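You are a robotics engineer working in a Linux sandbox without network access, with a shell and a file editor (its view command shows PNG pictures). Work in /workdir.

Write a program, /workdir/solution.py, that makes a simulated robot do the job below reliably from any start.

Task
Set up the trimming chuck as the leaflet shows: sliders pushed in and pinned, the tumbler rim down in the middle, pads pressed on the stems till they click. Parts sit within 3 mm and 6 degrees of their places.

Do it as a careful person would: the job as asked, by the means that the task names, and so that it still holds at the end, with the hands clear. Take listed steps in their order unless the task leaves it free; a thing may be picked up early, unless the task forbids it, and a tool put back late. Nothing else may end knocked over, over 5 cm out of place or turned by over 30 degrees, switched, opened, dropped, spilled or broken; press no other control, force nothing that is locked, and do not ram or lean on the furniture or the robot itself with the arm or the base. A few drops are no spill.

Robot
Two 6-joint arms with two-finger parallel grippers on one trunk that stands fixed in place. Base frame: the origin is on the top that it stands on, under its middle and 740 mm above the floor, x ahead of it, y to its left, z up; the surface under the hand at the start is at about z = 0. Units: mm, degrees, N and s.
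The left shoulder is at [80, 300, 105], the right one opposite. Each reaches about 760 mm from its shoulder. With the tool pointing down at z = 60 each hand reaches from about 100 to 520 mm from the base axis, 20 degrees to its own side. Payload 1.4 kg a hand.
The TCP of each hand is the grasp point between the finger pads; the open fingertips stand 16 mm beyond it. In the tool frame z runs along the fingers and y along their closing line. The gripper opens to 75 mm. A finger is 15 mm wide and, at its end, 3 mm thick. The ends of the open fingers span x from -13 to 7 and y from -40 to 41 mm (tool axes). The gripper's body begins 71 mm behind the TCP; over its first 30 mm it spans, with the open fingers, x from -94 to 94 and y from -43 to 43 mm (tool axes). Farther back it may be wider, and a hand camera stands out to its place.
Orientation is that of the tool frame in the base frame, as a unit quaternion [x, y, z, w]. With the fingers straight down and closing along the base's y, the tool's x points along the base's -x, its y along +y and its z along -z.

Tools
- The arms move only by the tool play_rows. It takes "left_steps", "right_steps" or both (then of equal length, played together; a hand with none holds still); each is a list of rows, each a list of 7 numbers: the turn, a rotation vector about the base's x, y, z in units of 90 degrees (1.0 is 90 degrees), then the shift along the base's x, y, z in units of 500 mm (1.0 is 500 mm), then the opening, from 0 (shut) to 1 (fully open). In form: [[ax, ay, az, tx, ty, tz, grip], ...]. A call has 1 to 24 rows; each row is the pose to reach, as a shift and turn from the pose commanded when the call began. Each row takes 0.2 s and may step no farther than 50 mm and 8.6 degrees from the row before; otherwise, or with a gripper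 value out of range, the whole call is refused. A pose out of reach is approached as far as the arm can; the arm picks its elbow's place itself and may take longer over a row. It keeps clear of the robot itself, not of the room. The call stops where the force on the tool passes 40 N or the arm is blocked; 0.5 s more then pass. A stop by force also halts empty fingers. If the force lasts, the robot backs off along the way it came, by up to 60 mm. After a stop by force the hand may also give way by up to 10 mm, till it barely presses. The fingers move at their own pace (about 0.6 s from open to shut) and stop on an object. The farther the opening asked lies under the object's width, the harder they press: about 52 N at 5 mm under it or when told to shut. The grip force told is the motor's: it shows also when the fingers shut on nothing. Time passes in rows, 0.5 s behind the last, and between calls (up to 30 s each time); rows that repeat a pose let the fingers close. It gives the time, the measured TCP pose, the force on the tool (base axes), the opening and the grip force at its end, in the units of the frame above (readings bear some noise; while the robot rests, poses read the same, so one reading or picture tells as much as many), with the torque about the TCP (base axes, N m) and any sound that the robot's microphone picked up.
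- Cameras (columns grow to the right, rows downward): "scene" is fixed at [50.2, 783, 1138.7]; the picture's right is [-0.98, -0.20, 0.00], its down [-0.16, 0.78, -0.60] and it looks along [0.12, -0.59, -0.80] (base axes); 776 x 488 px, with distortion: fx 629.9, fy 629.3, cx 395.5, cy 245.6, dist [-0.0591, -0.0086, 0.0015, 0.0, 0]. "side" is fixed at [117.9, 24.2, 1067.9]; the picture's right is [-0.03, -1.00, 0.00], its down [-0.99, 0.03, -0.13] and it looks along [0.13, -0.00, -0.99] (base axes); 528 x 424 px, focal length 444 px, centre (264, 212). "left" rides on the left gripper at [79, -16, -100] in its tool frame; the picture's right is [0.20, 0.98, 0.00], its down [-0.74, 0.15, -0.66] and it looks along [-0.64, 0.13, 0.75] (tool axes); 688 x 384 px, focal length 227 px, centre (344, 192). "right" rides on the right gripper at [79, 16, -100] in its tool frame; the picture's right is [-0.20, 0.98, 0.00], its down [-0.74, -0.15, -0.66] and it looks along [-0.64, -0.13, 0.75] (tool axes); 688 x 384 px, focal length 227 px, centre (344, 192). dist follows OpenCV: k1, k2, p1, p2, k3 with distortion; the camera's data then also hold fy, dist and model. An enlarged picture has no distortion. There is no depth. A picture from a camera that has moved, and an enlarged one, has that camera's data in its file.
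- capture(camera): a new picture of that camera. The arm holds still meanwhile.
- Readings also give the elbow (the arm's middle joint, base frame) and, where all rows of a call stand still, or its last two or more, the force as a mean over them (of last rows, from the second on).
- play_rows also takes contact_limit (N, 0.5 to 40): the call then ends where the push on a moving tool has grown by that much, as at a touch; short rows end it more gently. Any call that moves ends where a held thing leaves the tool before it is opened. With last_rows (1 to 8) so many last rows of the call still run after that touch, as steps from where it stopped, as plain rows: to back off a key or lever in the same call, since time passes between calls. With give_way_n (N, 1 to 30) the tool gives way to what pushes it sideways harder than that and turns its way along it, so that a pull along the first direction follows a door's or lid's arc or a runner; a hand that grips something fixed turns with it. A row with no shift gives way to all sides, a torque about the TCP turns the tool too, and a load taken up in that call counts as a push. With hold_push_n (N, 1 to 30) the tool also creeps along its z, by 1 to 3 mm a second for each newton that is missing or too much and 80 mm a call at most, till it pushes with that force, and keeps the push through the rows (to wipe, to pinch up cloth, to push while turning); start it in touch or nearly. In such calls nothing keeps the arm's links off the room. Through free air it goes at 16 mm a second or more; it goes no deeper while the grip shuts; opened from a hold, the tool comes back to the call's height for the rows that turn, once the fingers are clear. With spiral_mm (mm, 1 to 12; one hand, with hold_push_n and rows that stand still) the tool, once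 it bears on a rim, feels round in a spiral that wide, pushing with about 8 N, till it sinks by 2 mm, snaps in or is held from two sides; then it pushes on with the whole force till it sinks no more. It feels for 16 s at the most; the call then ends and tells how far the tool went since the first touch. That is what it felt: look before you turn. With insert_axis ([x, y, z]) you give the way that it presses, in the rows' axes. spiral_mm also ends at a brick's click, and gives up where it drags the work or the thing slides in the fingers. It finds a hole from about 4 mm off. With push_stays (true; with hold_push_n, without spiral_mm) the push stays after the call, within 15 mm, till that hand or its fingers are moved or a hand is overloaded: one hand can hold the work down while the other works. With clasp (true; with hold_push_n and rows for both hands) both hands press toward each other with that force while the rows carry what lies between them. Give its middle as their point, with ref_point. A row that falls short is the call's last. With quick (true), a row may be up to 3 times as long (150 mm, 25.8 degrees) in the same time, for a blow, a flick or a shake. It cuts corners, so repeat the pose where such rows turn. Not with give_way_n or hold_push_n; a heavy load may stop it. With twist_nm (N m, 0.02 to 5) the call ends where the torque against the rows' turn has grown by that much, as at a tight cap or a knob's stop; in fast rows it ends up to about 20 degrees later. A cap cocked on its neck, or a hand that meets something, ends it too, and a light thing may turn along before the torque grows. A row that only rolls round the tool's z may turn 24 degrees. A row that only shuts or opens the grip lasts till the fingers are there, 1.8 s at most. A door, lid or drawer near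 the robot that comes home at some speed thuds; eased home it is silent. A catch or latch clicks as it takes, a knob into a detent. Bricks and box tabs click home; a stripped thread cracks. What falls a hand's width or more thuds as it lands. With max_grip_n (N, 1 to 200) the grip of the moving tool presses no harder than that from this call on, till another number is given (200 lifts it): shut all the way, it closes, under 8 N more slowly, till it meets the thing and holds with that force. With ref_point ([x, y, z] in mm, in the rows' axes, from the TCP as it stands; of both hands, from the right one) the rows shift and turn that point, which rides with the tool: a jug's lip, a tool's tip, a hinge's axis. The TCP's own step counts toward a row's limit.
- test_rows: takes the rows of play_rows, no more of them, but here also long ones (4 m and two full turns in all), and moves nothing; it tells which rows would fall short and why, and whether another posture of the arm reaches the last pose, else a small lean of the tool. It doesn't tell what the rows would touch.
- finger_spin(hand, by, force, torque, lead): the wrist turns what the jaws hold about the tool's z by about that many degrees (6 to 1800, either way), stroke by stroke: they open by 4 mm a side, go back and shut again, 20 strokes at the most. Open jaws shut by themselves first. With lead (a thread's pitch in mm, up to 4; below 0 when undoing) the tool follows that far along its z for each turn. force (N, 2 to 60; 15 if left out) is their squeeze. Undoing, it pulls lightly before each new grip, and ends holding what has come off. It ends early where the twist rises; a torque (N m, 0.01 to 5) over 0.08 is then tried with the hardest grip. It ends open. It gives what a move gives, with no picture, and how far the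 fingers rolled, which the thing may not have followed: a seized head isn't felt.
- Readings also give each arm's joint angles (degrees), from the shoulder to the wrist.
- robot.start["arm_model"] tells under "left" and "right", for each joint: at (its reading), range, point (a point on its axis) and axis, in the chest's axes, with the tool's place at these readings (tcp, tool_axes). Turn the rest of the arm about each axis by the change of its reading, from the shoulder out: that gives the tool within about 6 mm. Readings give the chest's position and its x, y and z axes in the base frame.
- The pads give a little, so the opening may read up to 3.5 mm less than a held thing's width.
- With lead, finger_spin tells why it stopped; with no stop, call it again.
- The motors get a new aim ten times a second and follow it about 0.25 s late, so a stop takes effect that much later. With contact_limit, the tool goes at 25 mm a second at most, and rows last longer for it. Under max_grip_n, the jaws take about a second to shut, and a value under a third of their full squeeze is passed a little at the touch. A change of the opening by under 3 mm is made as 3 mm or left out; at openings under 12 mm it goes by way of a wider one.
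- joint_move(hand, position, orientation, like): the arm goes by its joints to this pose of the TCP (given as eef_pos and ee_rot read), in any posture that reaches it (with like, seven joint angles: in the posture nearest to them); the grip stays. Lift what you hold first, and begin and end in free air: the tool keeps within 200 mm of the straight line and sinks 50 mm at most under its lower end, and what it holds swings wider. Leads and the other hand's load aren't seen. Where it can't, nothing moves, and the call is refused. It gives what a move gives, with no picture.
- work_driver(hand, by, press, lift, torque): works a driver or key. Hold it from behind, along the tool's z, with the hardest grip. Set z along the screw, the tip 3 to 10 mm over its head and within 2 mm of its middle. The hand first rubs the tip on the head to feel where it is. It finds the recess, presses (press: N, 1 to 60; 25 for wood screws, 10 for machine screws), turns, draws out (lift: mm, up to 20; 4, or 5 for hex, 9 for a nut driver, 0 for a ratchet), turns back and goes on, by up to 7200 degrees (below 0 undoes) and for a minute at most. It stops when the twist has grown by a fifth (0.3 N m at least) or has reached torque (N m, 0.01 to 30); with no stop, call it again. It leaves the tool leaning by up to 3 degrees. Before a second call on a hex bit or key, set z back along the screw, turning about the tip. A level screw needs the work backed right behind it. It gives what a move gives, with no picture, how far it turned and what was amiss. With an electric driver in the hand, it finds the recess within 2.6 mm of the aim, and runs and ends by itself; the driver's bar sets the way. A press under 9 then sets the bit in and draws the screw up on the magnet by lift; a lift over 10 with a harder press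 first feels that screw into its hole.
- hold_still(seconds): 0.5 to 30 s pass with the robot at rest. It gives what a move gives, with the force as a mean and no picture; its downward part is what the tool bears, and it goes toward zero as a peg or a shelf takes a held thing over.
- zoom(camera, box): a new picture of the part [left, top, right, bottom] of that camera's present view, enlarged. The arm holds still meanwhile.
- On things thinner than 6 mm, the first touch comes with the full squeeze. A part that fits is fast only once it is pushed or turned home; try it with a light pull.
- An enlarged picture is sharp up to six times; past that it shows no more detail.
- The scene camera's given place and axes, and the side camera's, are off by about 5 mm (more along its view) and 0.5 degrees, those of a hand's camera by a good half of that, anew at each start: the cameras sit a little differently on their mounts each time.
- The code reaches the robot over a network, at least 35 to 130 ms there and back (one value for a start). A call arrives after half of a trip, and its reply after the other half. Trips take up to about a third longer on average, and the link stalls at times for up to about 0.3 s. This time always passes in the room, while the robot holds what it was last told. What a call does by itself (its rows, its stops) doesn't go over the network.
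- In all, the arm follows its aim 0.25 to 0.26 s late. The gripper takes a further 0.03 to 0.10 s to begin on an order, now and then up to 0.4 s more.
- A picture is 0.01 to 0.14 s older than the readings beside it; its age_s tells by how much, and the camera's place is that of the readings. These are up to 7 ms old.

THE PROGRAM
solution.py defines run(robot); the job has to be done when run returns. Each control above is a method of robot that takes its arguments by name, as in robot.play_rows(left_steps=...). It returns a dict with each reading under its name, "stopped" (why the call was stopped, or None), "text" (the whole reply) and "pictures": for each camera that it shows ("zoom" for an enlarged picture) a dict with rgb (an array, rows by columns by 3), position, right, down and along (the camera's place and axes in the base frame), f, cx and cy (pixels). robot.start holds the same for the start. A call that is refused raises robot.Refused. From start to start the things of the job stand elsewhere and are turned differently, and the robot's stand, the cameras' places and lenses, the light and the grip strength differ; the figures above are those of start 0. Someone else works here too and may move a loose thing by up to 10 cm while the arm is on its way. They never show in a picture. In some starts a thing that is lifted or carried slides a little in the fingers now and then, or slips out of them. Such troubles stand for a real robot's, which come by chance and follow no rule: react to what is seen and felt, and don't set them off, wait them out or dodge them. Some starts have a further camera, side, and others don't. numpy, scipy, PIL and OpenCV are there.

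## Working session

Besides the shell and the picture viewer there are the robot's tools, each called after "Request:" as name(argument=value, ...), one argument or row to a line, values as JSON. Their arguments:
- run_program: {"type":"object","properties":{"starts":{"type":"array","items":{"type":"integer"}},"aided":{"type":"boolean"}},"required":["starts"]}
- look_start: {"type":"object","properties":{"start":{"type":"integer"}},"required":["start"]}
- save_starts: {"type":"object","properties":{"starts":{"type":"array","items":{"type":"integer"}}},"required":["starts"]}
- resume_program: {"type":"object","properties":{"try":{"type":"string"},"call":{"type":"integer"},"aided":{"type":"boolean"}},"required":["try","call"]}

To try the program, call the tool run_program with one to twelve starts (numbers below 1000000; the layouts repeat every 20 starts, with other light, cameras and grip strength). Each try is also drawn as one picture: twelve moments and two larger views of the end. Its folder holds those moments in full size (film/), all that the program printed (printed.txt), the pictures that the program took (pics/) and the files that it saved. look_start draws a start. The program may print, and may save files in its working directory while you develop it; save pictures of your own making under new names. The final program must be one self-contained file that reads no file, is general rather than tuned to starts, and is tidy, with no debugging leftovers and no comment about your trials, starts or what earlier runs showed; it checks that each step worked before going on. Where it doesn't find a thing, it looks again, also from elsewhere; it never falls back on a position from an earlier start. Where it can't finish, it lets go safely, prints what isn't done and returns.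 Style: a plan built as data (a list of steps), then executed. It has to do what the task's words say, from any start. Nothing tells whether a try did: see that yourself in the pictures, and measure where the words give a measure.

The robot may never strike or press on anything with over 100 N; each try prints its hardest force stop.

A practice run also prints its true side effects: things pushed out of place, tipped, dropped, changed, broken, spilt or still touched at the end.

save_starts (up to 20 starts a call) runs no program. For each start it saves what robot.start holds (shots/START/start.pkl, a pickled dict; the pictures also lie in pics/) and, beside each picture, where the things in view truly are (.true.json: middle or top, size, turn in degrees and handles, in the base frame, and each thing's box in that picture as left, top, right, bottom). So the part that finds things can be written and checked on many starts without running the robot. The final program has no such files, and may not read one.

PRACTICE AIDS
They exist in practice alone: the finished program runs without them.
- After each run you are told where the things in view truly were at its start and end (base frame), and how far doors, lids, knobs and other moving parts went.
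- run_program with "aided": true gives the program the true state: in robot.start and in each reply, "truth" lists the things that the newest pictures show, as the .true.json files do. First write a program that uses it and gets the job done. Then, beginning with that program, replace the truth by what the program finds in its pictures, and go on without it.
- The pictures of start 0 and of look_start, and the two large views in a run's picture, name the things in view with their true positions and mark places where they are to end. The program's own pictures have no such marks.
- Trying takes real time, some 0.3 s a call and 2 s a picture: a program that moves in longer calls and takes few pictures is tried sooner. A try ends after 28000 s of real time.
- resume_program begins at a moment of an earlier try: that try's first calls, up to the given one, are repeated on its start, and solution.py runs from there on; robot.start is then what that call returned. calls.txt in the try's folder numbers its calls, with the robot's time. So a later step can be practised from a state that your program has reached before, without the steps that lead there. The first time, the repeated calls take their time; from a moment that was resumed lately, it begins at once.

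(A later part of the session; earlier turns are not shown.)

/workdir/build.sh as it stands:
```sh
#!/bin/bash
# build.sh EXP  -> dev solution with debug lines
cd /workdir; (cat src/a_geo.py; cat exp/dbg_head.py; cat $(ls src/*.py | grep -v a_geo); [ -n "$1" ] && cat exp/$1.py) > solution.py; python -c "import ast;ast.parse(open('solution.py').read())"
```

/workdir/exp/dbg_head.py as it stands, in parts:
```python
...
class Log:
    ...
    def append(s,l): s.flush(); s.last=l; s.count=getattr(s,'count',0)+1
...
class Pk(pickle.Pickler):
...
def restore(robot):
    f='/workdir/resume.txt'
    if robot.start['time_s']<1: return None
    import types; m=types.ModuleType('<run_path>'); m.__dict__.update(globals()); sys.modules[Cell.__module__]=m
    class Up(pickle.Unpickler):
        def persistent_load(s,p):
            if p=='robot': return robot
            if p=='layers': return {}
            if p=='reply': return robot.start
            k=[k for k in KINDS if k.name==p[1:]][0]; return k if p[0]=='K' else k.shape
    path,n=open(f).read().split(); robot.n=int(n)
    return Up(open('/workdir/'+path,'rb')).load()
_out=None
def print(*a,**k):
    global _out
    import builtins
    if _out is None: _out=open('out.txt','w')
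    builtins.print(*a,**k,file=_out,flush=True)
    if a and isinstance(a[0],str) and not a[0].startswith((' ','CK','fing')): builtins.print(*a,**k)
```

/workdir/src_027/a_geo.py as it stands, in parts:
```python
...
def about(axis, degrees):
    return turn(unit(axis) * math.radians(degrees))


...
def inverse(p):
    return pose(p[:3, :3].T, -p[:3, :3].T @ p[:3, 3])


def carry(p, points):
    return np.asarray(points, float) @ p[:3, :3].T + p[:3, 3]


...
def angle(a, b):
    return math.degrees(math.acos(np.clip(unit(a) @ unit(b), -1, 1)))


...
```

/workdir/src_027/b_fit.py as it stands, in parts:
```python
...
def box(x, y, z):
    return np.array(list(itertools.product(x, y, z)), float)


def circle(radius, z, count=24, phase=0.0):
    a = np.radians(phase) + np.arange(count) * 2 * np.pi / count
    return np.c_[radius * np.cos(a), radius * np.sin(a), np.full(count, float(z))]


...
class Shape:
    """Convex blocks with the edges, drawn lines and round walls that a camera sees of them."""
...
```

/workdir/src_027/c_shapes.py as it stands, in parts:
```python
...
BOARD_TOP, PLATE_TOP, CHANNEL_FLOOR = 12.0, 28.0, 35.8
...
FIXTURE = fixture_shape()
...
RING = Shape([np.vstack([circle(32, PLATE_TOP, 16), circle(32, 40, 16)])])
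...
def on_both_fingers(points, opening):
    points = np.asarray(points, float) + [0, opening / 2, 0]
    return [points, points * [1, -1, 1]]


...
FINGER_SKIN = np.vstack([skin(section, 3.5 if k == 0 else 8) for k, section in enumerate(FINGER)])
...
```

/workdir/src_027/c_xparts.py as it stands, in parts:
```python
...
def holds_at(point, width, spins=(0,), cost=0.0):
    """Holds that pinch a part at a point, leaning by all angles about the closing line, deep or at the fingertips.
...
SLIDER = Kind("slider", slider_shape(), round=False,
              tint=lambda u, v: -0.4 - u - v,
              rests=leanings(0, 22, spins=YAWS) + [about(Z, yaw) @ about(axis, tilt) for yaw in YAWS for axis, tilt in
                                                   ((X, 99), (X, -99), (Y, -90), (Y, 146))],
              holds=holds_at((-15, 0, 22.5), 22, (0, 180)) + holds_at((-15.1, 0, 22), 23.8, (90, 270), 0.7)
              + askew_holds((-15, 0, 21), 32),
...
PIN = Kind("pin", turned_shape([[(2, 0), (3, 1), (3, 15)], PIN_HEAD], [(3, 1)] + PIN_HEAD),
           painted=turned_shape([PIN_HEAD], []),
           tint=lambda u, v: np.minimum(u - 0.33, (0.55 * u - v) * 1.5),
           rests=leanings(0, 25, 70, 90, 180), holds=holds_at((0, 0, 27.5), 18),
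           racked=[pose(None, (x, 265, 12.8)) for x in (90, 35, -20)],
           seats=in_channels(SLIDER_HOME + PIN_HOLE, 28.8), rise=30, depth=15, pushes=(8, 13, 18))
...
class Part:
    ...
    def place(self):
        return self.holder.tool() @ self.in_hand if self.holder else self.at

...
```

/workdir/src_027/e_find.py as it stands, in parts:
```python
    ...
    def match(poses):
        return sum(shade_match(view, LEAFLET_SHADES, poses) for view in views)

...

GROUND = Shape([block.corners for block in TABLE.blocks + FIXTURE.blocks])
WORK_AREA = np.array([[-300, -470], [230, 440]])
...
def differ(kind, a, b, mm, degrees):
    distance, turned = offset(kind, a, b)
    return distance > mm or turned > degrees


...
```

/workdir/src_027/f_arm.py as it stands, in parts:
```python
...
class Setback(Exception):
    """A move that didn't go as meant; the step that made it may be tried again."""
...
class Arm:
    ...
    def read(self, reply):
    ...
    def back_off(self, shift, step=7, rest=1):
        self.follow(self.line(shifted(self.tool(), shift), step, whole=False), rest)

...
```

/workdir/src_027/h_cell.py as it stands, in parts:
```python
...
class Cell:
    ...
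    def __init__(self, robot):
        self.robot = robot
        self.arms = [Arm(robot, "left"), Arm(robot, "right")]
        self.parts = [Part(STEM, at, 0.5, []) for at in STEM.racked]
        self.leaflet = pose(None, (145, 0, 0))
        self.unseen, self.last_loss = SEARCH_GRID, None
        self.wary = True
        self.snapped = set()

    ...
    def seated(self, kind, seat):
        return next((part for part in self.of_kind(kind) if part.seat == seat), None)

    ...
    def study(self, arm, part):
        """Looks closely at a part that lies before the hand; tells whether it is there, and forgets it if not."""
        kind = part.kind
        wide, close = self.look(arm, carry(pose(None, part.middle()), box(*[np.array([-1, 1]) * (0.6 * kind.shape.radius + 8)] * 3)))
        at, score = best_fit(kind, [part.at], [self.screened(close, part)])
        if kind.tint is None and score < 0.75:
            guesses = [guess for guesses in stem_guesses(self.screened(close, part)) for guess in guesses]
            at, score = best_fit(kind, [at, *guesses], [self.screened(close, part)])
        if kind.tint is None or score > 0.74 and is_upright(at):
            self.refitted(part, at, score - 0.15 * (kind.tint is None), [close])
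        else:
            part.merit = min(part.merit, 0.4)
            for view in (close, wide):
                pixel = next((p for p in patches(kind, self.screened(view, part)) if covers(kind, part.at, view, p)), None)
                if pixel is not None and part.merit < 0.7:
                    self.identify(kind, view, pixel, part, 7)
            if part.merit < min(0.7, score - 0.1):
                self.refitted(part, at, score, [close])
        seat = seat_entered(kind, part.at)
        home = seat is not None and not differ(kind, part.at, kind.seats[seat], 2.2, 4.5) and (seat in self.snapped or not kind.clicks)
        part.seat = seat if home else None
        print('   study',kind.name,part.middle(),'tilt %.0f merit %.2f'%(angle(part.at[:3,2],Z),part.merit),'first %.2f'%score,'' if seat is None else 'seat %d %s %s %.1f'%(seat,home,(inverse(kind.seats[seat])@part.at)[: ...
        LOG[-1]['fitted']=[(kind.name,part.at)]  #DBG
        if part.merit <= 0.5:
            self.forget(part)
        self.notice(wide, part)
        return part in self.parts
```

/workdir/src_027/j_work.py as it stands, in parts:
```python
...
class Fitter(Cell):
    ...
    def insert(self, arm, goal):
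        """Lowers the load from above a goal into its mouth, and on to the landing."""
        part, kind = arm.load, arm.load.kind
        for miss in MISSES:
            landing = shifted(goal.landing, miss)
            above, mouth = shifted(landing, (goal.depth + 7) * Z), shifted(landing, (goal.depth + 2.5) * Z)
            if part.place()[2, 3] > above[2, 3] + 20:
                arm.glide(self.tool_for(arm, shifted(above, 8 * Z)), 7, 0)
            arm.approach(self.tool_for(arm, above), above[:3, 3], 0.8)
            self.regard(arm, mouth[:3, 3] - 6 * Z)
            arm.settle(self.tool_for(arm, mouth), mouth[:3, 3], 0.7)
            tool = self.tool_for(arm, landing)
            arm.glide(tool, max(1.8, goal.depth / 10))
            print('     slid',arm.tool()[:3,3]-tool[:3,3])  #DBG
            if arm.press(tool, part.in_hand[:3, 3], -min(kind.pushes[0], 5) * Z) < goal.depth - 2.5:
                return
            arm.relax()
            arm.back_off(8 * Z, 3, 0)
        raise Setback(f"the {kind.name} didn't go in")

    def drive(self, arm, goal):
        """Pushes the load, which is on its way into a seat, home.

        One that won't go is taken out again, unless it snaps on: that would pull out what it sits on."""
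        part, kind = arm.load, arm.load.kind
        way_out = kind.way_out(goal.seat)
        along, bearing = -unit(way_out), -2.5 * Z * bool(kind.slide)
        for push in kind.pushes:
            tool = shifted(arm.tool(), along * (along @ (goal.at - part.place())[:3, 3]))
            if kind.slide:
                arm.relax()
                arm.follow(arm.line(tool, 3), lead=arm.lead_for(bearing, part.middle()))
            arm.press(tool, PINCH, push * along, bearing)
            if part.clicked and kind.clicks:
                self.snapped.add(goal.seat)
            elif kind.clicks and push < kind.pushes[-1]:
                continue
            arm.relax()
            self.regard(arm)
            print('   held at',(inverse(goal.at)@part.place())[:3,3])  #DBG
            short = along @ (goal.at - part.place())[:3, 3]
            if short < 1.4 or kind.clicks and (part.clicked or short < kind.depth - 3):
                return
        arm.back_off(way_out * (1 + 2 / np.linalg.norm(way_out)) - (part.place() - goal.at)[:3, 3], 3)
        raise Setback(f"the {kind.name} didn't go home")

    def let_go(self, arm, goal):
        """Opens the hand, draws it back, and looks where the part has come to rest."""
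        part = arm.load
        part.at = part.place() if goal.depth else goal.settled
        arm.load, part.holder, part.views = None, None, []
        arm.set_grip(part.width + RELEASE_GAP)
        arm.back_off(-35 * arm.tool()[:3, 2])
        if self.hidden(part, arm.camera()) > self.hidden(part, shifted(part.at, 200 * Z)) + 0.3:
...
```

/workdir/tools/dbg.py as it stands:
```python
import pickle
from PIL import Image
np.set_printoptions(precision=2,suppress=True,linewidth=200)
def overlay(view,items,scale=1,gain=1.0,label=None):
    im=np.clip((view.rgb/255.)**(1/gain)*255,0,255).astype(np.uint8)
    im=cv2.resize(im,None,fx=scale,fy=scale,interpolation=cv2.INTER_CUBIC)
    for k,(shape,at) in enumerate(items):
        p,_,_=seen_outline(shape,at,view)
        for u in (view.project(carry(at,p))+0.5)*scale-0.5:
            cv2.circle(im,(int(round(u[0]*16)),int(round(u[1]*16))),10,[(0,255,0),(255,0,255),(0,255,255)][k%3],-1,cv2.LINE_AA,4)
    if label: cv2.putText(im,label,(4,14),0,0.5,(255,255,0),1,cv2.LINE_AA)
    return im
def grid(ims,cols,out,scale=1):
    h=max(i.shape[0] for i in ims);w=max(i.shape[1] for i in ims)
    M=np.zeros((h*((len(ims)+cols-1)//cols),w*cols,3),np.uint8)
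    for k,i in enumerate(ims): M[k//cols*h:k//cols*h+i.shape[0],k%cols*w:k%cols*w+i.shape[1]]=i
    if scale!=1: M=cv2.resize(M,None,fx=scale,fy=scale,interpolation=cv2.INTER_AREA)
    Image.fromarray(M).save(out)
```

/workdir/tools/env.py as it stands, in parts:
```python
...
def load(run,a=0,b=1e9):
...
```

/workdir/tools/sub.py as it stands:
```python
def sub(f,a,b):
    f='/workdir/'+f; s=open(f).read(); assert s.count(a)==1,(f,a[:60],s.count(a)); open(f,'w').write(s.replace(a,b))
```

```bash
cd /workdir && grep -v "approach\|   id " runs/032_start15/out.txt | grep -A75 "DROP stem" | cut -c1-150; cat src/c_shapes.py | sed -n 1,75p
```

```text
DROP stem [-20.65 -35.56 109.81]
Trouble with 'set stem 1 in its slider': the right arm was stopped: the thing left the tool
The stem has slipped out of the right hand.
  search [-30. -35.  24.] right 337 ['stem']
   stem? [ -6. -11.  36.] tilt 88 merit 0.96
 take stem [  90.  -175.    41.9] right to 1 cost 2.9 lean 10
   study stem [  90.22 -174.95   41.73] tilt 0 merit 0.81 first 0.96 
   study stem [  90.38 -174.92   41.66] tilt 0 merit 0.78 first 0.93 
   closed 10.7 50.7 [-0.16  0.    1.21]
Trouble with 'set stem 1 in its slider': the right arm was stopped: stopped in row 5 (right hand): the held thing left the tool; the commanded pose is
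The stem has slipped out of the right hand.
  search [  40. -175.   24.] right 337 ['stem']
   stem? [ -15. -175.   56.] tilt 0 merit 0.16
   stem? [-25. -74.  72.] tilt 0 merit 0.22
   stem? [-19. -55.  35.] tilt 87 merit 0.36
   stem? [-14. -25.  36.] tilt 88 merit 0.28
  search [  75. -140.   24.] right 324 ['stem']
   stem? [-19.  22.  34.] tilt 90 merit 0.18
   stem? [28. 14. 33.] tilt 94 merit 0.26
   stem? [28. -5. 36.] tilt 88 merit 0.28
   stem? [-16. -57.  33.] tilt 90 merit 0.52
  search [ 110. -140.   24.] right 316 ['stem']
   stem? [ 41. -19.  35.] tilt 93 merit 0.27
   stem? [66. 24. 32.] tilt 95 merit 0.23
   stem? [ 70. -21.  34.] tilt 87 merit 0.35
   stem? [30. -2. 34.] tilt 85 merit 0.25
  search [ 110. -280.   24.] right 307 ['stem']
   stem? [  71. -182.   56.] tilt 0 merit 0.96
 take stem [  70.85 -182.29   56.3 ] right to 1 cost 3.2 lean 10
   study stem [  70.69 -182.35   56.23] tilt 0 merit 0.81 first 0.96 
   study stem [  70.72 -182.33   56.02] tilt 0 merit 0.80 first 0.95 
   closed 10.7 51.1 [-0.32  0.   -0.91]
   regard 0.95 236 [-0.15 -0.1  -0.29] [ 0.28  0.1  -0.05] trim [ 0.01 -0.15 -0.19]
 put stem 1 [-20.5   35.51  43.7 ] tilt 0
   regard 0.97 241 [ 0.11  0.01 -0.09] [-0.05  0.08  0.01] trim [-0.36  0.38 -0.27]
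     slid [-0.51  0.63 -0.08]
     press 5.0 N short -1.0 [-0.28  0.09 -0.97] [-5.9, -5.2, 1.2] None
     press 8.0 N short -0.9 [ 0.19 -1.01 -0.92] [1.9, 2.1, 9.5] None
   regard 0.94 162 [ 0.02 -0.01 -0.1 ] [ 0.01 -0.22 -0.  ] trim [-0.21  0.26  0.33]
   held at [0.44 0.12 0.04]
   study stem [-20.77  36.09  73.56] tilt 1 merit 0.78 first 0.93 seat 1 True [ 0.8  -0.34 -0.13] 0.6
CK 348 look 78 t=491 cpu=71 MB 223
 take stem [  40.  -175.    41.9] right to 2 cost 3.2 lean 10
   study stem [  40.08 -174.95   41.85] tilt 0 merit 0.78 first 0.93 
   study stem [  40.35 -174.93   41.61] tilt 0 merit 0.77 first 0.92 
   closed 10.7 51.3 [-0.25  0.    0.04]
   regard 0.93 258 [1.55 0.   6.44] [-0.08 -2.83  0.01] trim [ 0.09 -0.51  0.22]
   regard 0.97 270 [-0.15 -0.03  0.22] [-0.02  0.16  0.  ] trim [ 0.04  0.25 -0.31]
 put stem 2 [-20.5  -35.51  43.7 ] tilt 0
   regard 0.96 267 [-0.07 -0.01  0.11] [-0.03  0.06  0.  ] trim [ 0.12  0.03 -0.07]
     slid [-0.34 -0.39 -0.11]
     press 5.0 N short -0.7 [-0.34 -0.49 -0.68] [-1.9, -3.0, 1.5] None
     press 8.0 N short -1.1 [ 0.31 -0.42 -1.08] [-3.3, -3.4, 5.6] None
   regard 0.94 184 [ 0.04  0.02 -0.09] [ 0.03 -0.18 -0.  ] trim [-0.22 -0.02  0.42]
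   held at [ 0.71 -0.19  0.05]
   study stem [-20.74 -35.09  73.73] tilt 0 merit 0.77 first 0.92 seat 2 True [-0.36 -0.37  0.03] 0.2
CK 377 look 85 t=526 cpu=73 MB 223
Trouble with 'set stem 3 in its slider': no hand can bring a stem to its place
  search [ 5.  0. 24.] right 337 ['stem']
   stem? [-25. -73.  58.] tilt 0 merit 0.36
   stem? [-3. 76. 34.] tilt 89 merit 0.41
   stem? [ 4. 14. 33.] tilt 93 merit 0.32
   stem? [-10.  28.  34.] tilt 95 merit 0.19
  search [ 5. 35. 24.] right 326 ['stem']
   stem? [ 0. 88. 58.] tilt 0 merit 0.00
   stem? [ 13. -11.  58.] tilt 0 merit 0.31
   stem? [-47.  48.  34.] tilt 96 merit 0.53
   stem? [ 61. -16.  32.] tilt 95 merit 0.56
  search [40. 35. 24.] right 322 ['stem']
   stem? [ -4. -10.  37.] tilt 78 merit 0.94
Trouble with 'set stem 3 in its slider': no hand can bring a stem to its place
  search [ 5.  0. 24.] right 337 ['stem']
   stem? [15.  2. 35.] tilt 94 merit 0.37
   stem? [-49.  52.  32.] tilt 95 merit 0.62
   stem? [ 31. -17.  35.] tilt 91 merit 0.65
   stem? [-43. -38.  72.] tilt 0 merit 0.22


# ---------------------------------------------------------------- the fixture
# Every place below is in the fixture's frame: on the table under the plate's middle, x along a channel.

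BOARD_TOP, PLATE_TOP, CHANNEL_FLOOR = 12.0, 28.0, 35.8
CHANNELS = [pose(about(Z, 120 * k)) for k in range(3)]
BOARD_HALF = np.array([139.2, 308.7])


def fixture_shape():
    board = box(BOARD_HALF[0] * np.array([-1, 1]), BOARD_HALF[1] * np.array([-1, 1]), (0, 11.8))
    racks = [box((-33, 103), (252, 278), (12, 27.8)), box((-26, 106), (-191, -159), (12, 25.8))]
    plate = np.vstack([circle(120, 12, 32), circle(120, 27, 32), circle(119, PLATE_TOP, 32)])
    blocks = [board, plate] + racks
    edges = [edge for edge in box_edges(board) if edge[0][2] > 1] + box_edges(racks[0]) + box_edges(racks[1])
    for radius, z in ((120, 27), (119, PLATE_TOP), (31.9, 39.9), (30.4, 39.9)):
        edges += loop(circle(radius, z, 64))
    lane = [box((32, 116.8), (-21, 21), (PLATE_TOP, CHANNEL_FLOOR))]
    lane_edges = [((116.8, -21, PLATE_TOP), (116.8, 21, PLATE_TOP)), ((116.8, -15.4, 35.8), (116.8, 15.4, 35.8))]
    lane_edges += loop(circle(3.5, CHANNEL_FLOOR, 12) + [74, 0, 0])
    for s in (-1, 1):
        wall = [(15.4 * s, 35.8), (18 * s, 40.4), (21 * s, 40.4), (21 * s, PLATE_TOP)]
        lane += [np.array([(x, y, z) for x in (60, 116.8) for y, z in wall]),
                 box((32, 60), (15.4 * s, 21 * s), (35.8, 40.4)), box((32, 60), (11.8 * s, 21 * s), (40.4, 43.5))]
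        lane_edges += [((60 if z > PLATE_TOP else 32, y, z), (116.8, y, z)) for y, z in wall]
        lane_edges += [((116.8, 21 * s, PLATE_TOP), (116.8, 21 * s, 40.4)), ((32, 21 * s, PLATE_TOP), (32, 21 * s, 43.5))]
        lane_edges += loop(np.array([(32, 11.8 * s, 43.5), (60, 11.8 * s, 43.5), (60, 21 * s, 43.5), (32, 21 * s, 43.5)]))
    for channel in CHANNELS:
        blocks += [carry(channel, block) for block in lane]
        edges += [carry(channel, edge) for edge in lane_edges]
    lines = [edge for radius in (50, 70, 90, 110) for edge in loop(circle(radius, 28.1, 28))]
    return Shape(blocks, edges, lines, spacing=2.9)


def plate_shades():
    """Points on and round the plate, and how light each looks."""
    points = np.vstack([circle(r, PLATE_TOP, count, 7) for r, count in
                        ((15, 6), (46, 24), (64, 36), (82, 48), (98, 48), (111, 48), (127, 48), (135, 48))])
    lanes = [carry(inverse(channel), points) for channel in CHANNELS]
    in_lane = np.any([(lane[:, 0] > 32) & (abs(lane[:, 1]) < 21) for lane in lanes], 0)
    on_board = np.hypot(points[:, 0], points[:, 1]) > 120
    points[:, 2] = np.select([on_board, in_lane], [BOARD_TOP, CHANNEL_FLOOR], PLATE_TOP)
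    return points, np.select([on_board, in_lane], [0.2, 0.0], 1.0)


def ground_under(points):
    """The height of the table, the board or the plate."""
    on_board = (abs(points[..., :2]) < BOARD_HALF).all(-1)
    return np.where(np.hypot(points[..., 0], points[..., 1]) < 120, PLATE_TOP, BOARD_TOP * on_board)


FIXTURE = fixture_shape()
PLATE_SHADES = plate_shades()
RING = Shape([np.vstack([circle(32, PLATE_TOP, 16), circle(32, 40, 16)])])
TABLE = Shape([box((-900, 900), (-1200, 1200), (-40, 0))])
CAMERA_POLE = Shape([np.vstack([circle(54, 0, 12), circle(54, 50, 12), circle(38, 110, 12)]),
                     np.vstack([circle(30, 110, 12), circle(30, 500, 12) - 90 * X])])
ARM_BASE = Shape([np.vstack([box((-38, 38), (-102, 102), (0,)), circle(38, 70, 12)])])


# ---------------------------------------------------------------- the leaflet
# Its origin is the middle of the sheet's foot; the sheet leans back along x.

def on_sheet(across, up):
    return np.stack(np.broadcast_arrays(0.469 * np.asarray(up), 210.0 - across, 0.883 * np.asarray(up) + 1), -1)


DRAWINGS = [(58.5 + 101 * k, 192, 34, 0.5 if k else 0.3) for k in range(4)] + [
    (58.5, 54, 34, 0.6), (159.5, 51, 34, 0.6), (260.5, 68, 34, 0.1), (361.5, 66, 46, 0.0)]


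def leaflet_shape():
    sheet = on_sheet(np.array([0, 420, 420, 0]), [0, 0, 297, 297])
    lines = [on_sheet(np.array([8, 412]), up) for up in (8, 138.5, 269)]
```

```bash
cd /workdir && grep -n "CK\|Trouble" runs/032_start2/out.txt | tail -12; cat tools/cv.py; python3 - <<'E'
import pickle
f=open('/workdir/runs/032_start2/log.pkl','rb')
L=[]
try:
    while 1: L.append(pickle.load(f))
except EOFError: pass
print([(i,l['n']) for i,l in enumerate(L)][24:56])
E
```

```text
158:Trouble with 'pin slider 3': the pin didn't go home
176:Trouble with 'pin slider 3': the pin didn't go home
183:CK 291 look 62 t=423 cpu=41 MB 203
208:Trouble with 'pin slider 3': the pin didn't go home
215:CK 339 look 71 t=495 cpu=44 MB 203
240:Trouble with 'pin slider 3': the pin didn't go home
258:Trouble with 'pin slider 3': the pin didn't go home
266:CK 410 look 85 t=593 cpu=50 MB 203
273:Trouble with 'pin slider 3': the right arm was stopped: the thing left the tool
279:CK 431 look 89 t=630 cpu=56 MB 203
293:CK 453 look 93 t=682 cpu=75 MB 211
294:CK 454 look 93 t=686 cpu=75 MB 211
# cv.py RUN "first:last"(call numbers) [w|p|f] [step] : close views with fitted outlines; w = wide
exec(open('tools/env.py').read())
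a,b=map(int,sys.argv[2].split(':')[:2]); st=int((sys.argv[2].split(':')+['1'])[2])
lg=[l for l in load(sys.argv[1],a,b) if 'views' in l][::st][:9]; K={k.name:k for k in KINDS}
wide='w' in sys.argv[3:]; plain='p' in sys.argv[3:]; ims=[]
for i,l in enumerate(lg):
    v=l['views'][0 if wide else -1]
    items=[(K[n].shape,at) for n,at in l.get('fitted',[])]+([(K[n].shape,at) for n,at,*_ in l['parts']] if wide else [])
    if 'f' in sys.argv[3:]: items.append((FIXTURE,HERE))
    im=overlay(v,[] if plain else items,label='#%d %s reg %.2f'%(l['n'],l['side'][0],l['fit']['support']),gain=1.3)
    ims.append(cv2.resize(im,(688,384),interpolation=cv2.INTER_AREA))
print([l['n'] for l in lg]); grid(ims,3 if len(ims)>4 else 2,'v/a.png',.7 if len(ims)>4 else 1)
[(24, 111), (25, 114), (26, 118), (27, 125), (28, 128), (29, 137), (30, 141), (31, 144), (32, 148), (33, 155), (34, 158), (35, 166), (36, 170), (37, 173), (38, 177), (39, 182), (40, 185), (41, 192), (42, 196), (43, 199), (44, 203), (45, 208), (46, 211), (47, 220), (48, 224), (49, 228), (50, 234), (51, 237), (52, 244), (53, 248), (54, 252), (55, 258)]
```

```bash
cd /workdir && python3 tools/cv.py 032_start2 "128:141" && cp v/a.png v/b.png && python3 tools/cv.py 032_start2 "211:228" p
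```

```text
[128, 137, 141]
[211, 220, 224, 228]
```

View /workdir/v/b.png

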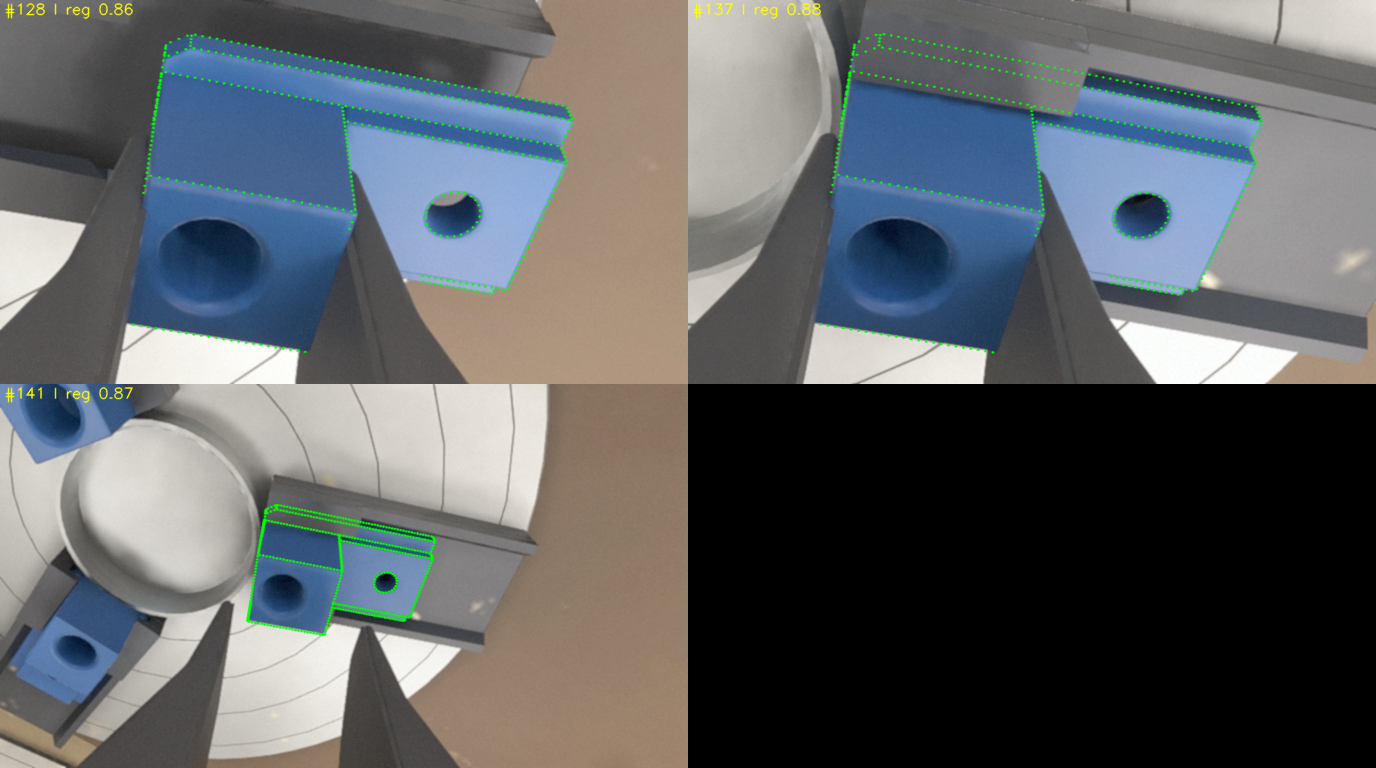

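View /workdir/v/a.png

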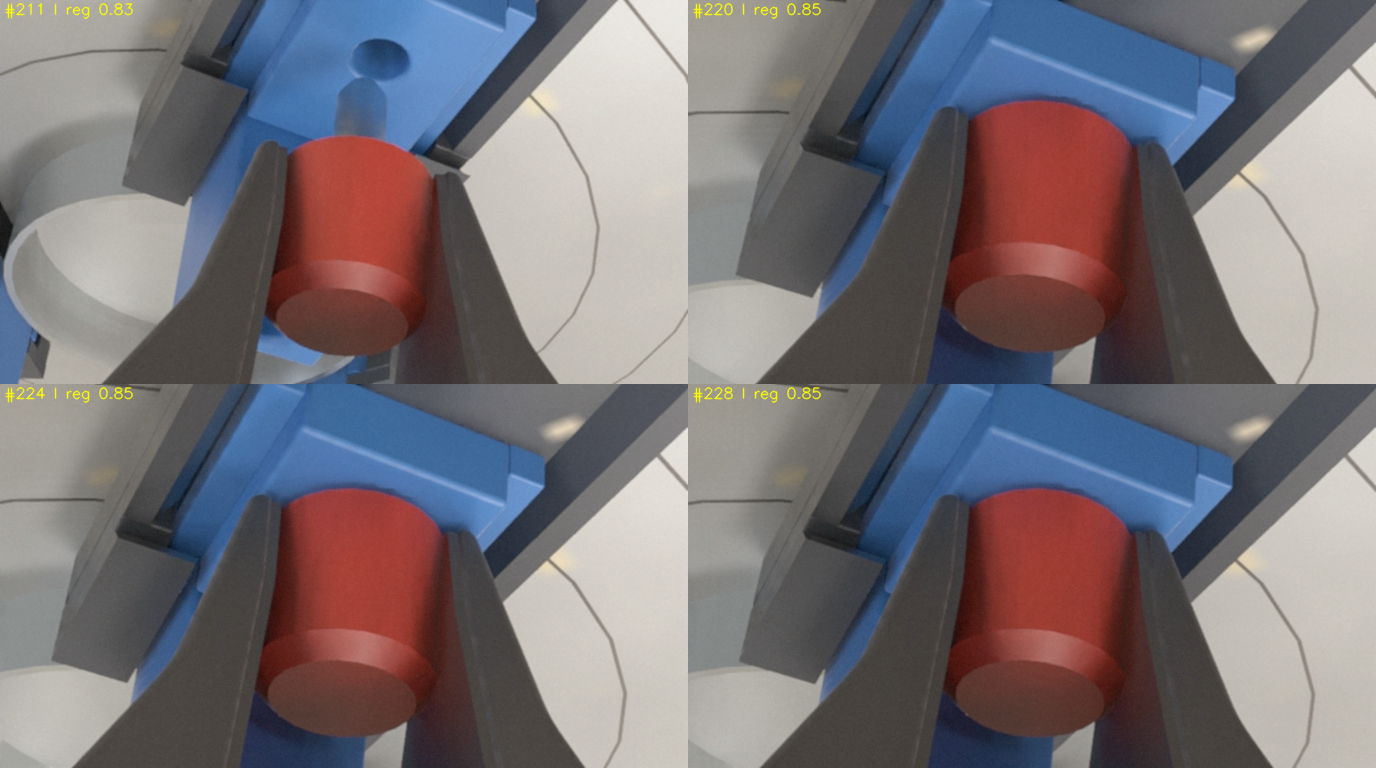

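```bash
cd /workdir && sed -n 75,132p src/c_shapes.py; sed -n 1,110p src/g_room.py; cat > /tmp/t.py <<'E'
exec(open('/workdir/tools/env.py').read())
for run,a,b in (('032_start2',155,228),):
  for l in load(run,a,b):
    held=[p for p in l['parts'] if p[4]]
    if not held or held[0][0]!='pin': continue
    tool=l['tool']; pts=np.vstack(on_both_fingers(FINGER_SKIN,l['width'])); P=carry(tool,pts)
    at=l['fitted'][0][1]
    print(l['n'],'lowest finger z',P[:,2].min().round(2),'pin foot',at[:3,3],'finger in pin frame',carry(inverse(at),P)[:,2].min().round(2),'lean',angle(tool[:3,2],-Z).round(1))
E
python3 /tmp/t.py
```

```text
    lines = [on_sheet(np.array([8, 412]), up) for up in (8, 138.5, 269)]
    lines += [on_sheet(8 + 101 * k, [8, 269]) for k in range(5)]
    return Shape([np.vstack([sheet, sheet[:2] + [193, 0, 0]])], loop(sheet), lines, spacing=4)


def leaflet_shades():
    """Points on the sheet and on the table before it, and how light each looks."""
    across, up = (a.ravel() for a in np.meshgrid(np.arange(5, 420, 14.0), np.arange(4, 240, 14.0)))
    shades = np.ones(len(up))
    for x, y, height, shade in DRAWINGS:
        shades[np.hypot((across - x) / 46, (up - y) / height) < 1] = shade
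    table = np.array(list(itertools.product((-4, -10), np.arange(-205, 210, 10.0), (0,))))
    return np.vstack([on_sheet(across, up), table]), np.r_[shades, np.full(len(table), 0.5)]


LEAFLET = leaflet_shape()
LEAFLET_SHADES = leaflet_shades()


# ---------------------------------------------------------------- the hand, in its tool frame

FULL_OPENING, FINGERTIP = 75.0, 16.3
FINGER_SECTIONS = [(FINGERTIP, -4.4, 0, 2.7), (-11, -29, 0.8, 7.6), (-40, -58, 2.4, 20), (-54, -95, 3, 28), (-70, -95, 3, 30)]
FINGER = [np.vstack([box((back, 7), (inner, outer), (z,)) for z, back, inner, outer in pair])
          for pair in zip(FINGER_SECTIONS, FINGER_SECTIONS[1:])]
PALM = [box((-95, 8), (-48, 48), (-108, -70)), np.vstack([circle(32, z, 8) - [44, 0, 0] for z in (-108, -150)])]


def on_both_fingers(points, opening):
    points = np.asarray(points, float) + [0, opening / 2, 0]
    return [points, points * [1, -1, 1]]


@functools.lru_cache(None)
def hand_shape(opening):
    return Shape([block for section in FINGER for block in on_both_fingers(section, opening)] + PALM)


def open_fingers():
    """The outline that a hand's camera sees of its fully open fingers."""
    outline = [(7, 22.97, -48), (7, 7.63, -11.1), (7, 2.72, FINGERTIP), (7, 0, FINGERTIP), (-4.4, 0, FINGERTIP),
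               (-19, 0.11, 0), (-39.4, 1.62, -22), (-57.9, 3.0, -40)]
    edges = [edge for finger in on_both_fingers(outline, FULL_OPENING) for edge in zip(finger, finger[1:])]
    return Shape([box((-1, 1), (-1, 1), (200, 201))], edges, spacing=0.75)


OPEN_FINGERS = open_fingers()
FINGER_SKIN = np.vstack([skin(section, 3.5 if k == 0 else 8) for k, section in enumerate(FINGER)])
PALM_SKIN = np.vstack([skin(block, 12) for block in PALM])
CAMERA_SKIN = np.vstack([skin(box((66, 99), (-31, 0), (-124, -90)), 12), np.linspace((-15, 0, -135), (70, -16, -115), 8)])


@functools.lru_cache(None)
def hand_skin(side, opening):
    """Points all over a hand, and the room that each needs round it."""
    camera = CAMERA_SKIN * [1, 1 if side == "left" else -1, 1]
    points = np.vstack(on_both_fingers(FINGER_SKIN, opening) + [PALM_SKIN, camera])
    return points, np.interp(points[:, 2], [-70, -11, FINGERTIP], [7, 2.5, 1])


# ---------------------------------------------------------------- keeping clear

def body_rods(side):
    """The robot's pole, feet and other arm as rods, each with the distance that its controls keep a hand away."""
    rods = [((3, 0, 0), (3, 0, 60), 48), ((-9, 0, 110), (-120, 0, 500), 26), ((-50, 0, 280), (-120, 0, 500), 50)]
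    for name, foot in ARM_FOOT.items():
        shoulder, elbow, knuckle = links(name, PARKED[name])[0][1:4]
        rods += [(foot * [1, 1, 0], foot, 53), (foot - (0, 72, 110), foot - (0, -72, 110), 67)]
        rods += [(shoulder, elbow, 70), (elbow, knuckle, 85)] * (name != side)
    return rods


BODY_RODS = {side: body_rods(side) for side in ARM_FOOT}
FINGER_BALLS = np.array([(-6, 13, 13, 3), (1, 4, -18, 17), (-42, 6, -47, 25)])
PALM_BALLS = np.array([(-65, 24, -63, 39), (-15, 29, -57, 35), (-44, 0, -130, 31), (80, 8, -111, 14), (-38, 0, -166, 31)])


def body_room(side, q, opening):
    """How much nearer to the robot itself its controls let an arm at these readings come."""
    (_, shoulder, elbow, knuckle, *_), _, tool = links(side, q)
    balls = np.vstack([FINGER_BALLS + [0, opening / 2, 0, 0], PALM_BALLS])
    balls = np.vstack([balls, balls * [1, -1, 1, 1]])
    starts, ends, radii = map(np.array, zip((shoulder, elbow, 51), *BODY_RODS[side]))
    spans, offsets = ends - starts, np.vstack([carry(tool, balls[:, :3]), knuckle, (elbow + knuckle) / 2])[:, None] - starts
    along = np.clip((offsets * spans).sum(2) / (spans ** 2).sum(1), 0, 1)
    return (np.linalg.norm(offsets - along[..., None] * spans, axis=2) - radii - np.r_[balls[:, 3], 58, 25][:, None]).min()


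class Obstacles:
    """Placed shapes that an arm has to keep clear of."""

    def __init__(self, placed):
        self.planes, middles, halves = [], [], []
        for shape, at, grown in placed:
            for block in shape.blocks:
                normals = block.planes[:, :3] @ at[:3, :3].T
                self.planes.append((normals, block.planes[:, 3] - normals @ at[:3, 3] - grown))
                corners = carry(at, block.corners)
                middles.append((corners.max(0) + corners.min(0)) / 2)
                halves.append((corners.max(0) - corners.min(0)) / 2 + grown)
        self.middles, self.halves = np.array(middles), np.array(halves)

    def room(self, points, needs, enough=12.0):
        """The least room that any point has beyond what it needs, counted up to enough."""
        reach = needs.max() + enough
        low, high = points.min(0), points.max(0)
        near = (abs(self.middles - (low + high) / 2) < self.halves + (high - low) / 2 + reach).all(1)
        for k in np.flatnonzero(near):
            normals, offsets = self.planes[k]
            gaps = np.maximum((abs(points - self.middles[k]) - self.halves[k]).max(1), -50) - needs
            close = gaps < enough
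            if close.any():
                enough = min(enough, np.maximum((points[close] @ normals.T + offsets).max(1) - needs[close], gaps[close]).min())
        return enough

    def hand_room(self, arm, q, opening, load=None, enough=12.0):
        """The room round an arm at these readings, and round what it carries (points in the tool frame)."""
        (_, _, elbow, knuckle, wrist, _), axes, tool = arm.calibration.links(q)
        points, needs = hand_skin(arm.side, round(opening))
        points = carry(tool, points)
        for group in (points[:, 2] < 60, points[:, 2] >= 60):
            if group.any():
                enough = self.room(points[group], needs[group], enough)
        if carry(inverse(arm.calibration.base), tool[:3, 3])[0] < 320:
            enough = min(enough, body_room(arm.side, q, opening) - arm.caution)
        limbs = np.vstack([np.linspace(elbow, knuckle, 7), wrist, wrist + 45 * axes[4]])
        enough = self.room(limbs, np.full(len(limbs), 48.0), enough)
        if load is not None:
            enough = self.room(carry(tool, load), np.ones(len(load)), enough)
        return enough


LIFTS = np.radians([(0, *lift, 0, 0) for lift in ((-7, 0, 3), (-14, 0, 6), (0, -12, 8), (-18, 12, 4), (-24, 0, 8),
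                                                  (0, -25, 16), (-30, 18, 4), (-38, 8, 8))])
DODGES = np.random.default_rng(0).normal((0, -0.1, -0.25, 0, 0, 0), (0.15, 0.25, 0.25, 0.3, 0.3, 0.4), (200, 6))
SWEEP = np.array([450, 450, 350, 250, 200, 130])


def route(arm, goal, obstacles, overhead):
    """Joint angles that lead an arm, with what it holds, to the goal through free air; None where none are found.

    It rises, crosses and comes down. A long crossing clears the overhead obstacles as well if it can.
    Where no plain lift serves, it tries ways out in all directions."""
    opening, load = max(arm.grip, arm.width()), arm.load and arm.load.skin_in_hand()
    low, high = (JOINT_RANGE[arm.side] + [0.05, -0.05]).T
    low[1] = math.radians(-45)
    start, end = tuple(arm.q), tuple(goal)
    tight = {q: min(obstacles.hand_room(arm, np.array(q), opening, load) - 1, 10) for q in (start, end)}

    @functools.lru_cache(None)
    def clear(first, last, things):
        a, b = np.array(first), np.array(last)
        count = int(abs(b - a) @ SWEEP / 18) + 1
        coarse_first = sorted(range(1, count + 1), key=lambda k: -(k & -k))
        return all(things.hand_room(arm, a + k / count * (b - a), opening, load)
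                   >= min(10, tight.get(first, 10) + k, tight.get(last, 10) + count - k) for k in coarse_first)

    def ways_out(q, lifts):
        vias = [tuple(np.clip(q + lift, low, high)) for lift in lifts] + [(q[0], *PARKED[arm.side][1:])]
        return [q] + [via for via in vias if clear(q, via, obstacles)][:25]

    far = apart(arm.tool(), arm.tool(goal))[0] > 90
    for lifts, crossing in [(LIFTS, overhead)] * bool(far) + [(LIFTS, obstacles), (DODGES, obstacles)]:
        ups, downs = ways_out(start, lifts), ways_out(end, lifts)
        for i, k in sorted(itertools.product(range(len(ups)), range(len(downs))), key=lambda pair: max(pair) + sum(pair)):
            if clear(ups[i], downs[k], crossing):
                return [np.array(q) for q in [ups[i]] * bool(i) + [downs[k]] * bool(k)] + [goal]
    return NoneTraceback (most recent call last):
  File "/tmp/t.py", line 8, in <module>
    print(l['n'],'lowest finger z',P[:,2].min().round(2),'pin foot',at[:3,3],'finger in pin frame',carry(inverse(at),P)[:,2].min().round(2),'lean',angle(tool[:3,2],-Z).round(1))
                                                                                                                                                   ^^^^^^^^^^^^^^^^^^^^^^^^^^
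AttributeError: 'float' object has no attribute 'round'
```

```bash
cd /workdir && sed -i 's/angle(tool\[:3,2\],-Z).round(1)/round(angle(tool[:3,2],-Z))/' /tmp/t.py && python3 /tmp/t.py; cat > /tmp/t2.py <<'E'
exec(open('/workdir/tools/env.py').read())
import glob,re
for f in sorted(glob.glob('/workdir/runs/03[01]_*/out.txt')):
    kind=None; out=[]
    for l in open(f):
        if l.startswith(' take'): kind=l.split()[1]; lean=l.split()[-1]
        if 'held at' in l and kind=='pin': out.append((lean,l.split('[')[1].split(']')[0].split()[-1]))
    print(f[14:-8],out)
E
python3 /tmp/t2.py
```

```text
155 lowest finger z 77.97 pin foot [-38.09 -68.77  60.81] finger in pin frame 17.18 lean 1
158 lowest finger z 66.56 pin foot [-37.26 -64.14  49.25] finger in pin frame 17.39 lean 0
166 lowest finger z 46.12 pin foot [-36.95 -64.32  28.95] finger in pin frame 17.17 lean 0
182 lowest finger z 82.14 pin foot [77.65 -0.68 61.32] finger in pin frame 20.88 lean 11
185 lowest finger z 70.23 pin foot [72.66 -1.32 49.44] finger in pin frame 20.78 lean 10
192 lowest finger z 49.41 pin foot [73.76 -0.07 28.78] finger in pin frame 20.52 lean 10
208 lowest finger z 69.51 pin foot [-39.38  67.35  54.87] finger in pin frame 14.54 lean 19
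211 lowest finger z 64.12 pin foot [-39.06  63.24  49.6 ] finger in pin frame 14.46 lean 19
220 lowest finger z 44.68 pin foot [-37.05  63.97  30.45] finger in pin frame 14.28 lean 20
224 lowest finger z 44.68 pin foot [-37.1   63.98  30.5 ] finger in pin frame 14.26 lean 20
228 lowest finger z 44.63 pin foot [-37.2   64.02  30.47] finger in pin frame 14.26 lean 20
030_start54 [('0', '-0.01'), ('0', '-0.14'), ('10', '-0.06')]
030_start55 [('0', '0.18'), ('10', '-0.14'), ('10', '0.')]
030_start58 [('10', '0.21'), ('10', '-0.07'), ('20', '0.07')]
030_start60 [('0', '0.17'), ('10', '-0.11'), ('10', '-0.11')]
030_start62 [('0', '-0.01'), ('20', '0.11'), ('10', '-0.01')]
031_start101 [('0', '0.13'), ('10', '-0.23'), ('20', '0.11')]
031_start102 [('0', '0.09'), ('20', '0.73'), ('10', '0.48')]
031_start103 [('0', '-0.1'), ('0', '0.26'), ('10', '0.06')]
031_start104 [('0', '0.02'), ('10', '-0.'), ('10', '-0.05')]
031_start105 [('0', '-0.2'), ('0', '-0.14'), ('10', '-0.01')]
031_start106 [('0', '0.2'), ('10', '-0.12'), ('10', '0.05')]
```

```bash
cd /workdir && python3 - <<'E'
import glob,re,numpy as np
for kind in ('slider','pin','stem','tumbler','pad'):
    R=[]
    for f in glob.glob('runs/02[789]_*/out.txt')+glob.glob('runs/03[012]_*/out.txt'):
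        for l in open(f):
            m=re.match(r'\s+study %s .*seat \d (\w+) \[(.*?)\] (\S+)'%kind,l)
            if m: R.append([*map(float,m[2].split()),float(m[3]),m[1]=='True'])
    R=np.array(R); print(kind,len(R),'mean',R.mean(0).round(2),'sd',R.std(0).round(2),'min',R.min(0),'max',R.max(0))
E
sed -n 1,136p src/a_geo.py | grep -n "^def \|^[A-Z_]* =" ; grep -n "RING" src/*.py
```

```text
slider 88 mean [-0.25 -0.03 -0.75  0.52  0.99] sd [0.58 0.39 0.54 0.27 0.11] min [-1.38 -0.78 -2.16  0.1   0.  ] max [1.56 1.62 0.58 1.2  1.  ]
pin 86 mean [-0.16  0.03  0.08  0.29  1.  ] sd [0.27 0.29 0.16 0.18 0.  ] min [-0.77 -0.46 -0.25  0.    1.  ] max [0.52 0.49 0.43 1.1  1.  ]
stem 83 mean [ 0.01 -0.09 -0.12  0.45  1.  ] sd [0.47 0.45 0.17 0.26 0.  ] min [-1.17 -0.88 -0.48  0.1   1.  ] max [1.2  1.02 0.42 1.3  1.  ]
tumbler 30 mean [-0.87  0.48  0.32  0.26  0.9 ] sd [0.61 1.12 0.15 0.14 0.3 ] min [-1.91 -1.64 -0.13  0.    0.  ] max [0.34 2.14 0.59 0.7  1.  ]
pad 81 mean [-0.13 -0.02 -0.01  0.26  1.  ] sd [0.48 0.37 0.17 0.17 0.  ] min [-1.06 -0.68 -0.48  0.    1.  ] max [1.46 0.72 0.35 0.9  1.  ]
12:HERE = np.eye(4)
17:def unit(v):
22:def turn(vector):
27:def about(axis, degrees):
31:def turn_vector(matrix):
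35:def pose(rotation=None, place=(0, 0, 0)):
43:def inverse(p):
47:def carry(p, points):
51:def shifted(p, by):
55:def apart(a, b):
61:def between(a, b, share):
66:def angle(a, b):
70:def onto(a, b):
81:ARM_FOOT = {"left": np.array([60.0, 300.0, 105.0]), "right": np.array([60.0, -300.0, 105.0])}
83:WRIST_TO_TCP = np.array([44.0, 0.0, 166.3])
84:TOOL_DOWN = np.diag([-1.0, 1.0, -1.0])
85:JOINT_RANGE = {"left": np.radians([[-173, 148], [-88, 118], [-88, 85], [-178, -2], [-88, 88], [-118, 118]]),
89:def links(side, q):
106:def tool_at(side, q):
110:def joints_for(side, p):
128:def slack(side, q):
134:def hand_pose(place, heading, lean=0.0):
src/c_shapes.py:55:RING = Shape([np.vstack([circle(32, PLATE_TOP, 16), circle(32, 40, 16)])])
src/h_cell.py:33:        placed = [(TABLE, HERE, 0), (FIXTURE, HERE, 0), (RING, HERE, 0), (LEAFLET, self.leaflet, 4)]
```

```bash
cd /workdir && cp -r src src_031 && python3 - <<'E'
exec(open('/workdir/tools/sub.py').read())
sub('src/c_shapes.py','RING = Shape([np.vstack([circle(32, PLATE_TOP, 16), circle(32, 40, 16)])])',
'''RING = Shape([box((29.8, 32), (-6.3, 6.3), (PLATE_TOP, 40)) @ about(Z, side).T for side in np.arange(0, 360, 22.5)])''')
sub('src/e_find.py','TABLE.blocks + FIXTURE.blocks]','TABLE.blocks + FIXTURE.blocks + RING.blocks]')
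sub('src/c_xparts.py','holds_at((0, 0, 27.5), 18)','holds_at((0, 0, 28.5), 18)')
sub('src/h_cell.py','self.snapped = set()','self.pressed = set()')
sub('src/h_cell.py','''        home = seat is not None and not differ(kind, part.at, kind.seats[seat], 2.2, 4.5) and (seat in self.snapped or not kind.clicks)
''','''        home = (kind, seat) in self.pressed and not differ(kind, part.at, kind.seats[seat], 2.2, 4.5)
''')
sub('src/h_cell.py','''        """Looks closely at a part that lies before the hand; tells whether it is there, and forgets it if not."""''',
'''        """Looks closely at a part that lies before the hand; tells whether it is there, and forgets it if not.

        It counts as seated once it has been pressed home and is seen to be there."""''')
sub('src/j_work.py','''        One that won't go is taken out again, unless it snaps on: that would pull out what it sits on."""''',
'''        One that stays well short is taken out again, unless it snaps on: that would pull out what it sits on."""''')
sub('src/j_work.py','''            if part.clicked and kind.clicks:
                self.snapped.add(goal.seat)
            elif kind.clicks and push < kind.pushes[-1]:
                continue
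''','''            if part.clicked or not kind.clicks:
                self.pressed.add((kind, goal.seat))
            elif push < kind.pushes[-1]:
                continue
''')
sub('src/j_work.py','''            if short < 1.4 or kind.clicks and (part.clicked or short < kind.depth - 3):
                return
''','''            if short < (1.4 if push < kind.pushes[-1] else 3.5) or kind.clicks and (part.clicked or short < kind.depth - 3):
                return
''')
sub('src/j_work.py','''        arm.back_off(way_out * (1 + 2 / np.linalg.norm(way_out)) - (part.place() - goal.at)[:3, 3], 3)
        raise Setback(f"the {kind.name} didn't go home")
''','''        arm.back_off(way_out * (1 + 2 / np.linalg.norm(way_out)) - (part.place() - goal.at)[:3, 3], 3)
        self.give_up(kind, goal)

    def give_up(self, kind, goal):
        """Ends a try to put a part in. Where a pin won't go, its slider is to be pushed in anew."""
        if kind is PIN and goal.seat is not None:
            self.pressed.discard((SLIDER, goal.seat))
            self.seated(SLIDER, goal.seat).seat = None
        raise Setback(f"the {kind.name} didn't go in")
''')
sub('src/j_work.py','''            arm.back_off(8 * Z, 3, 0)
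        raise Setback(f"the {kind.name} didn't go in")''','''            arm.back_off(8 * Z, 3, 0)
        self.give_up(kind, goal)''')
E
grep -n "snapped" src/*.py tools/*.py; cat tools/rnd.py; grep -n "def box\b\|def box(" -A6 src/*.py
```

```text
# rnd.py KIND SEED N : random awkward placements, prints failures
exec(open('tools/pl.py').read().rsplit("if __name__",1)[0])
import io,contextlib
rng=np.random.default_rng(int(sys.argv[2])); kind={k.name:k for k in KINDS}[sys.argv[1]]; bad=0; T=0; L=[]
for it in range(int(sys.argv[3])):
    lay=int(rng.choice([0,1,3,4,5,13,15])); cell=mkcell(lay)
    j0=rng.integers(len(kind.seats)); p=cell.of_kind(kind)[j0]; home=p.middle()[:2]
    for k in KINDS[:KINDS.index(kind)+1]:
        for j,o in enumerate(cell.of_kind(k)): o.at=k.seats[j]; o.seat=j
    p.seat=None
    while 1:
        rest=[r for r in kind.rests if abs(r[2,2])<.2 or abs(r[2,2])>.99 and kind not in(PIN,STEM) and (r[2,2]>0 or kind is PAD)]
        rest=rest[rng.integers(len(rest))] if rng.random()<.6 or kind in (PIN,STEM) else about(Z,rng.uniform(0,360))
        spot=home+rng.uniform(-75,75,2) if rng.random()<.5 else home*rng.random()+rng.normal(0,40,2); p.at=resting(kind,rest,spot)
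        ob=Obstacles([(FIXTURE,HERE,0),(RING,HERE,0),(LEAFLET,cell.leaflet,0)]+[(o.kind.shape,o.at,0) for o in cell.parts if o is not p])
        if ob.room(carry(p.at,kind.skin),np.zeros(len(kind.skin)))>-.3: break
    t0=time.time(); o=playout(cell,[kind]); T+=time.time()-t0; L.append(len(o.split()))
    if 'FAIL' in o or '~' in o or L[-1]>3: bad+='FAIL' in o; print(lay,np.round(spot),'tilt %.0f yaw %.0f'%(angle(rest[:,2],Z),np.degrees(np.arctan2(rest[1,2],rest[0,2]))),o[:150].replace('no hand can bring a ',''),'%.0fs'%(time.time()-t0),flush=True)
print(kind.name,'failed',bad,'of',it+1,'time %.0f'%T)
src/b_fit.py:35:def box(x, y, z):
src/b_fit.py-36-    return np.array(list(itertools.product(x, y, z)), float)
src/b_fit.py-37-
src/b_fit.py-38-
src/b_fit.py-39-def circle(radius, z, count=24, phase=0.0):
src/b_fit.py-40-    a = np.radians(phase) + np.arange(count) * 2 * np.pi / count
src/b_fit.py-41-    return np.c_[radius * np.cos(a), radius * np.sin(a), np.full(count, float(z))]
```

```bash
cd /workdir && python3 - <<'E'
exec(open('/workdir/tools/sub.py').read())
sub('src/j_work.py','''        if kind is PIN and goal.seat is not None:
            self.pressed.discard((SLIDER, goal.seat))
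            self.seated(SLIDER, goal.seat).seat = None
''','''        if kind is PIN and goal.seat is not None and self.seated(SLIDER, goal.seat):
            self.pressed.discard((SLIDER, goal.seat))
            self.seated(SLIDER, goal.seat).seat = None
''')
sub('exp/dbg_head.py',"""    return Up(open('/workdir/'+path,'rb')).load()""","""    c=Up(open('/workdir/'+path,'rb')).load()
    if not hasattr(c,'pressed'): c.pressed={(p.kind,p.seat) for p in c.parts if p.seat is not None}
    return c""")
E
./build.sh wrap; echo "runs/032_start15/ck_377.pkl 377" > resume.txt
```

```text
(no output)
```

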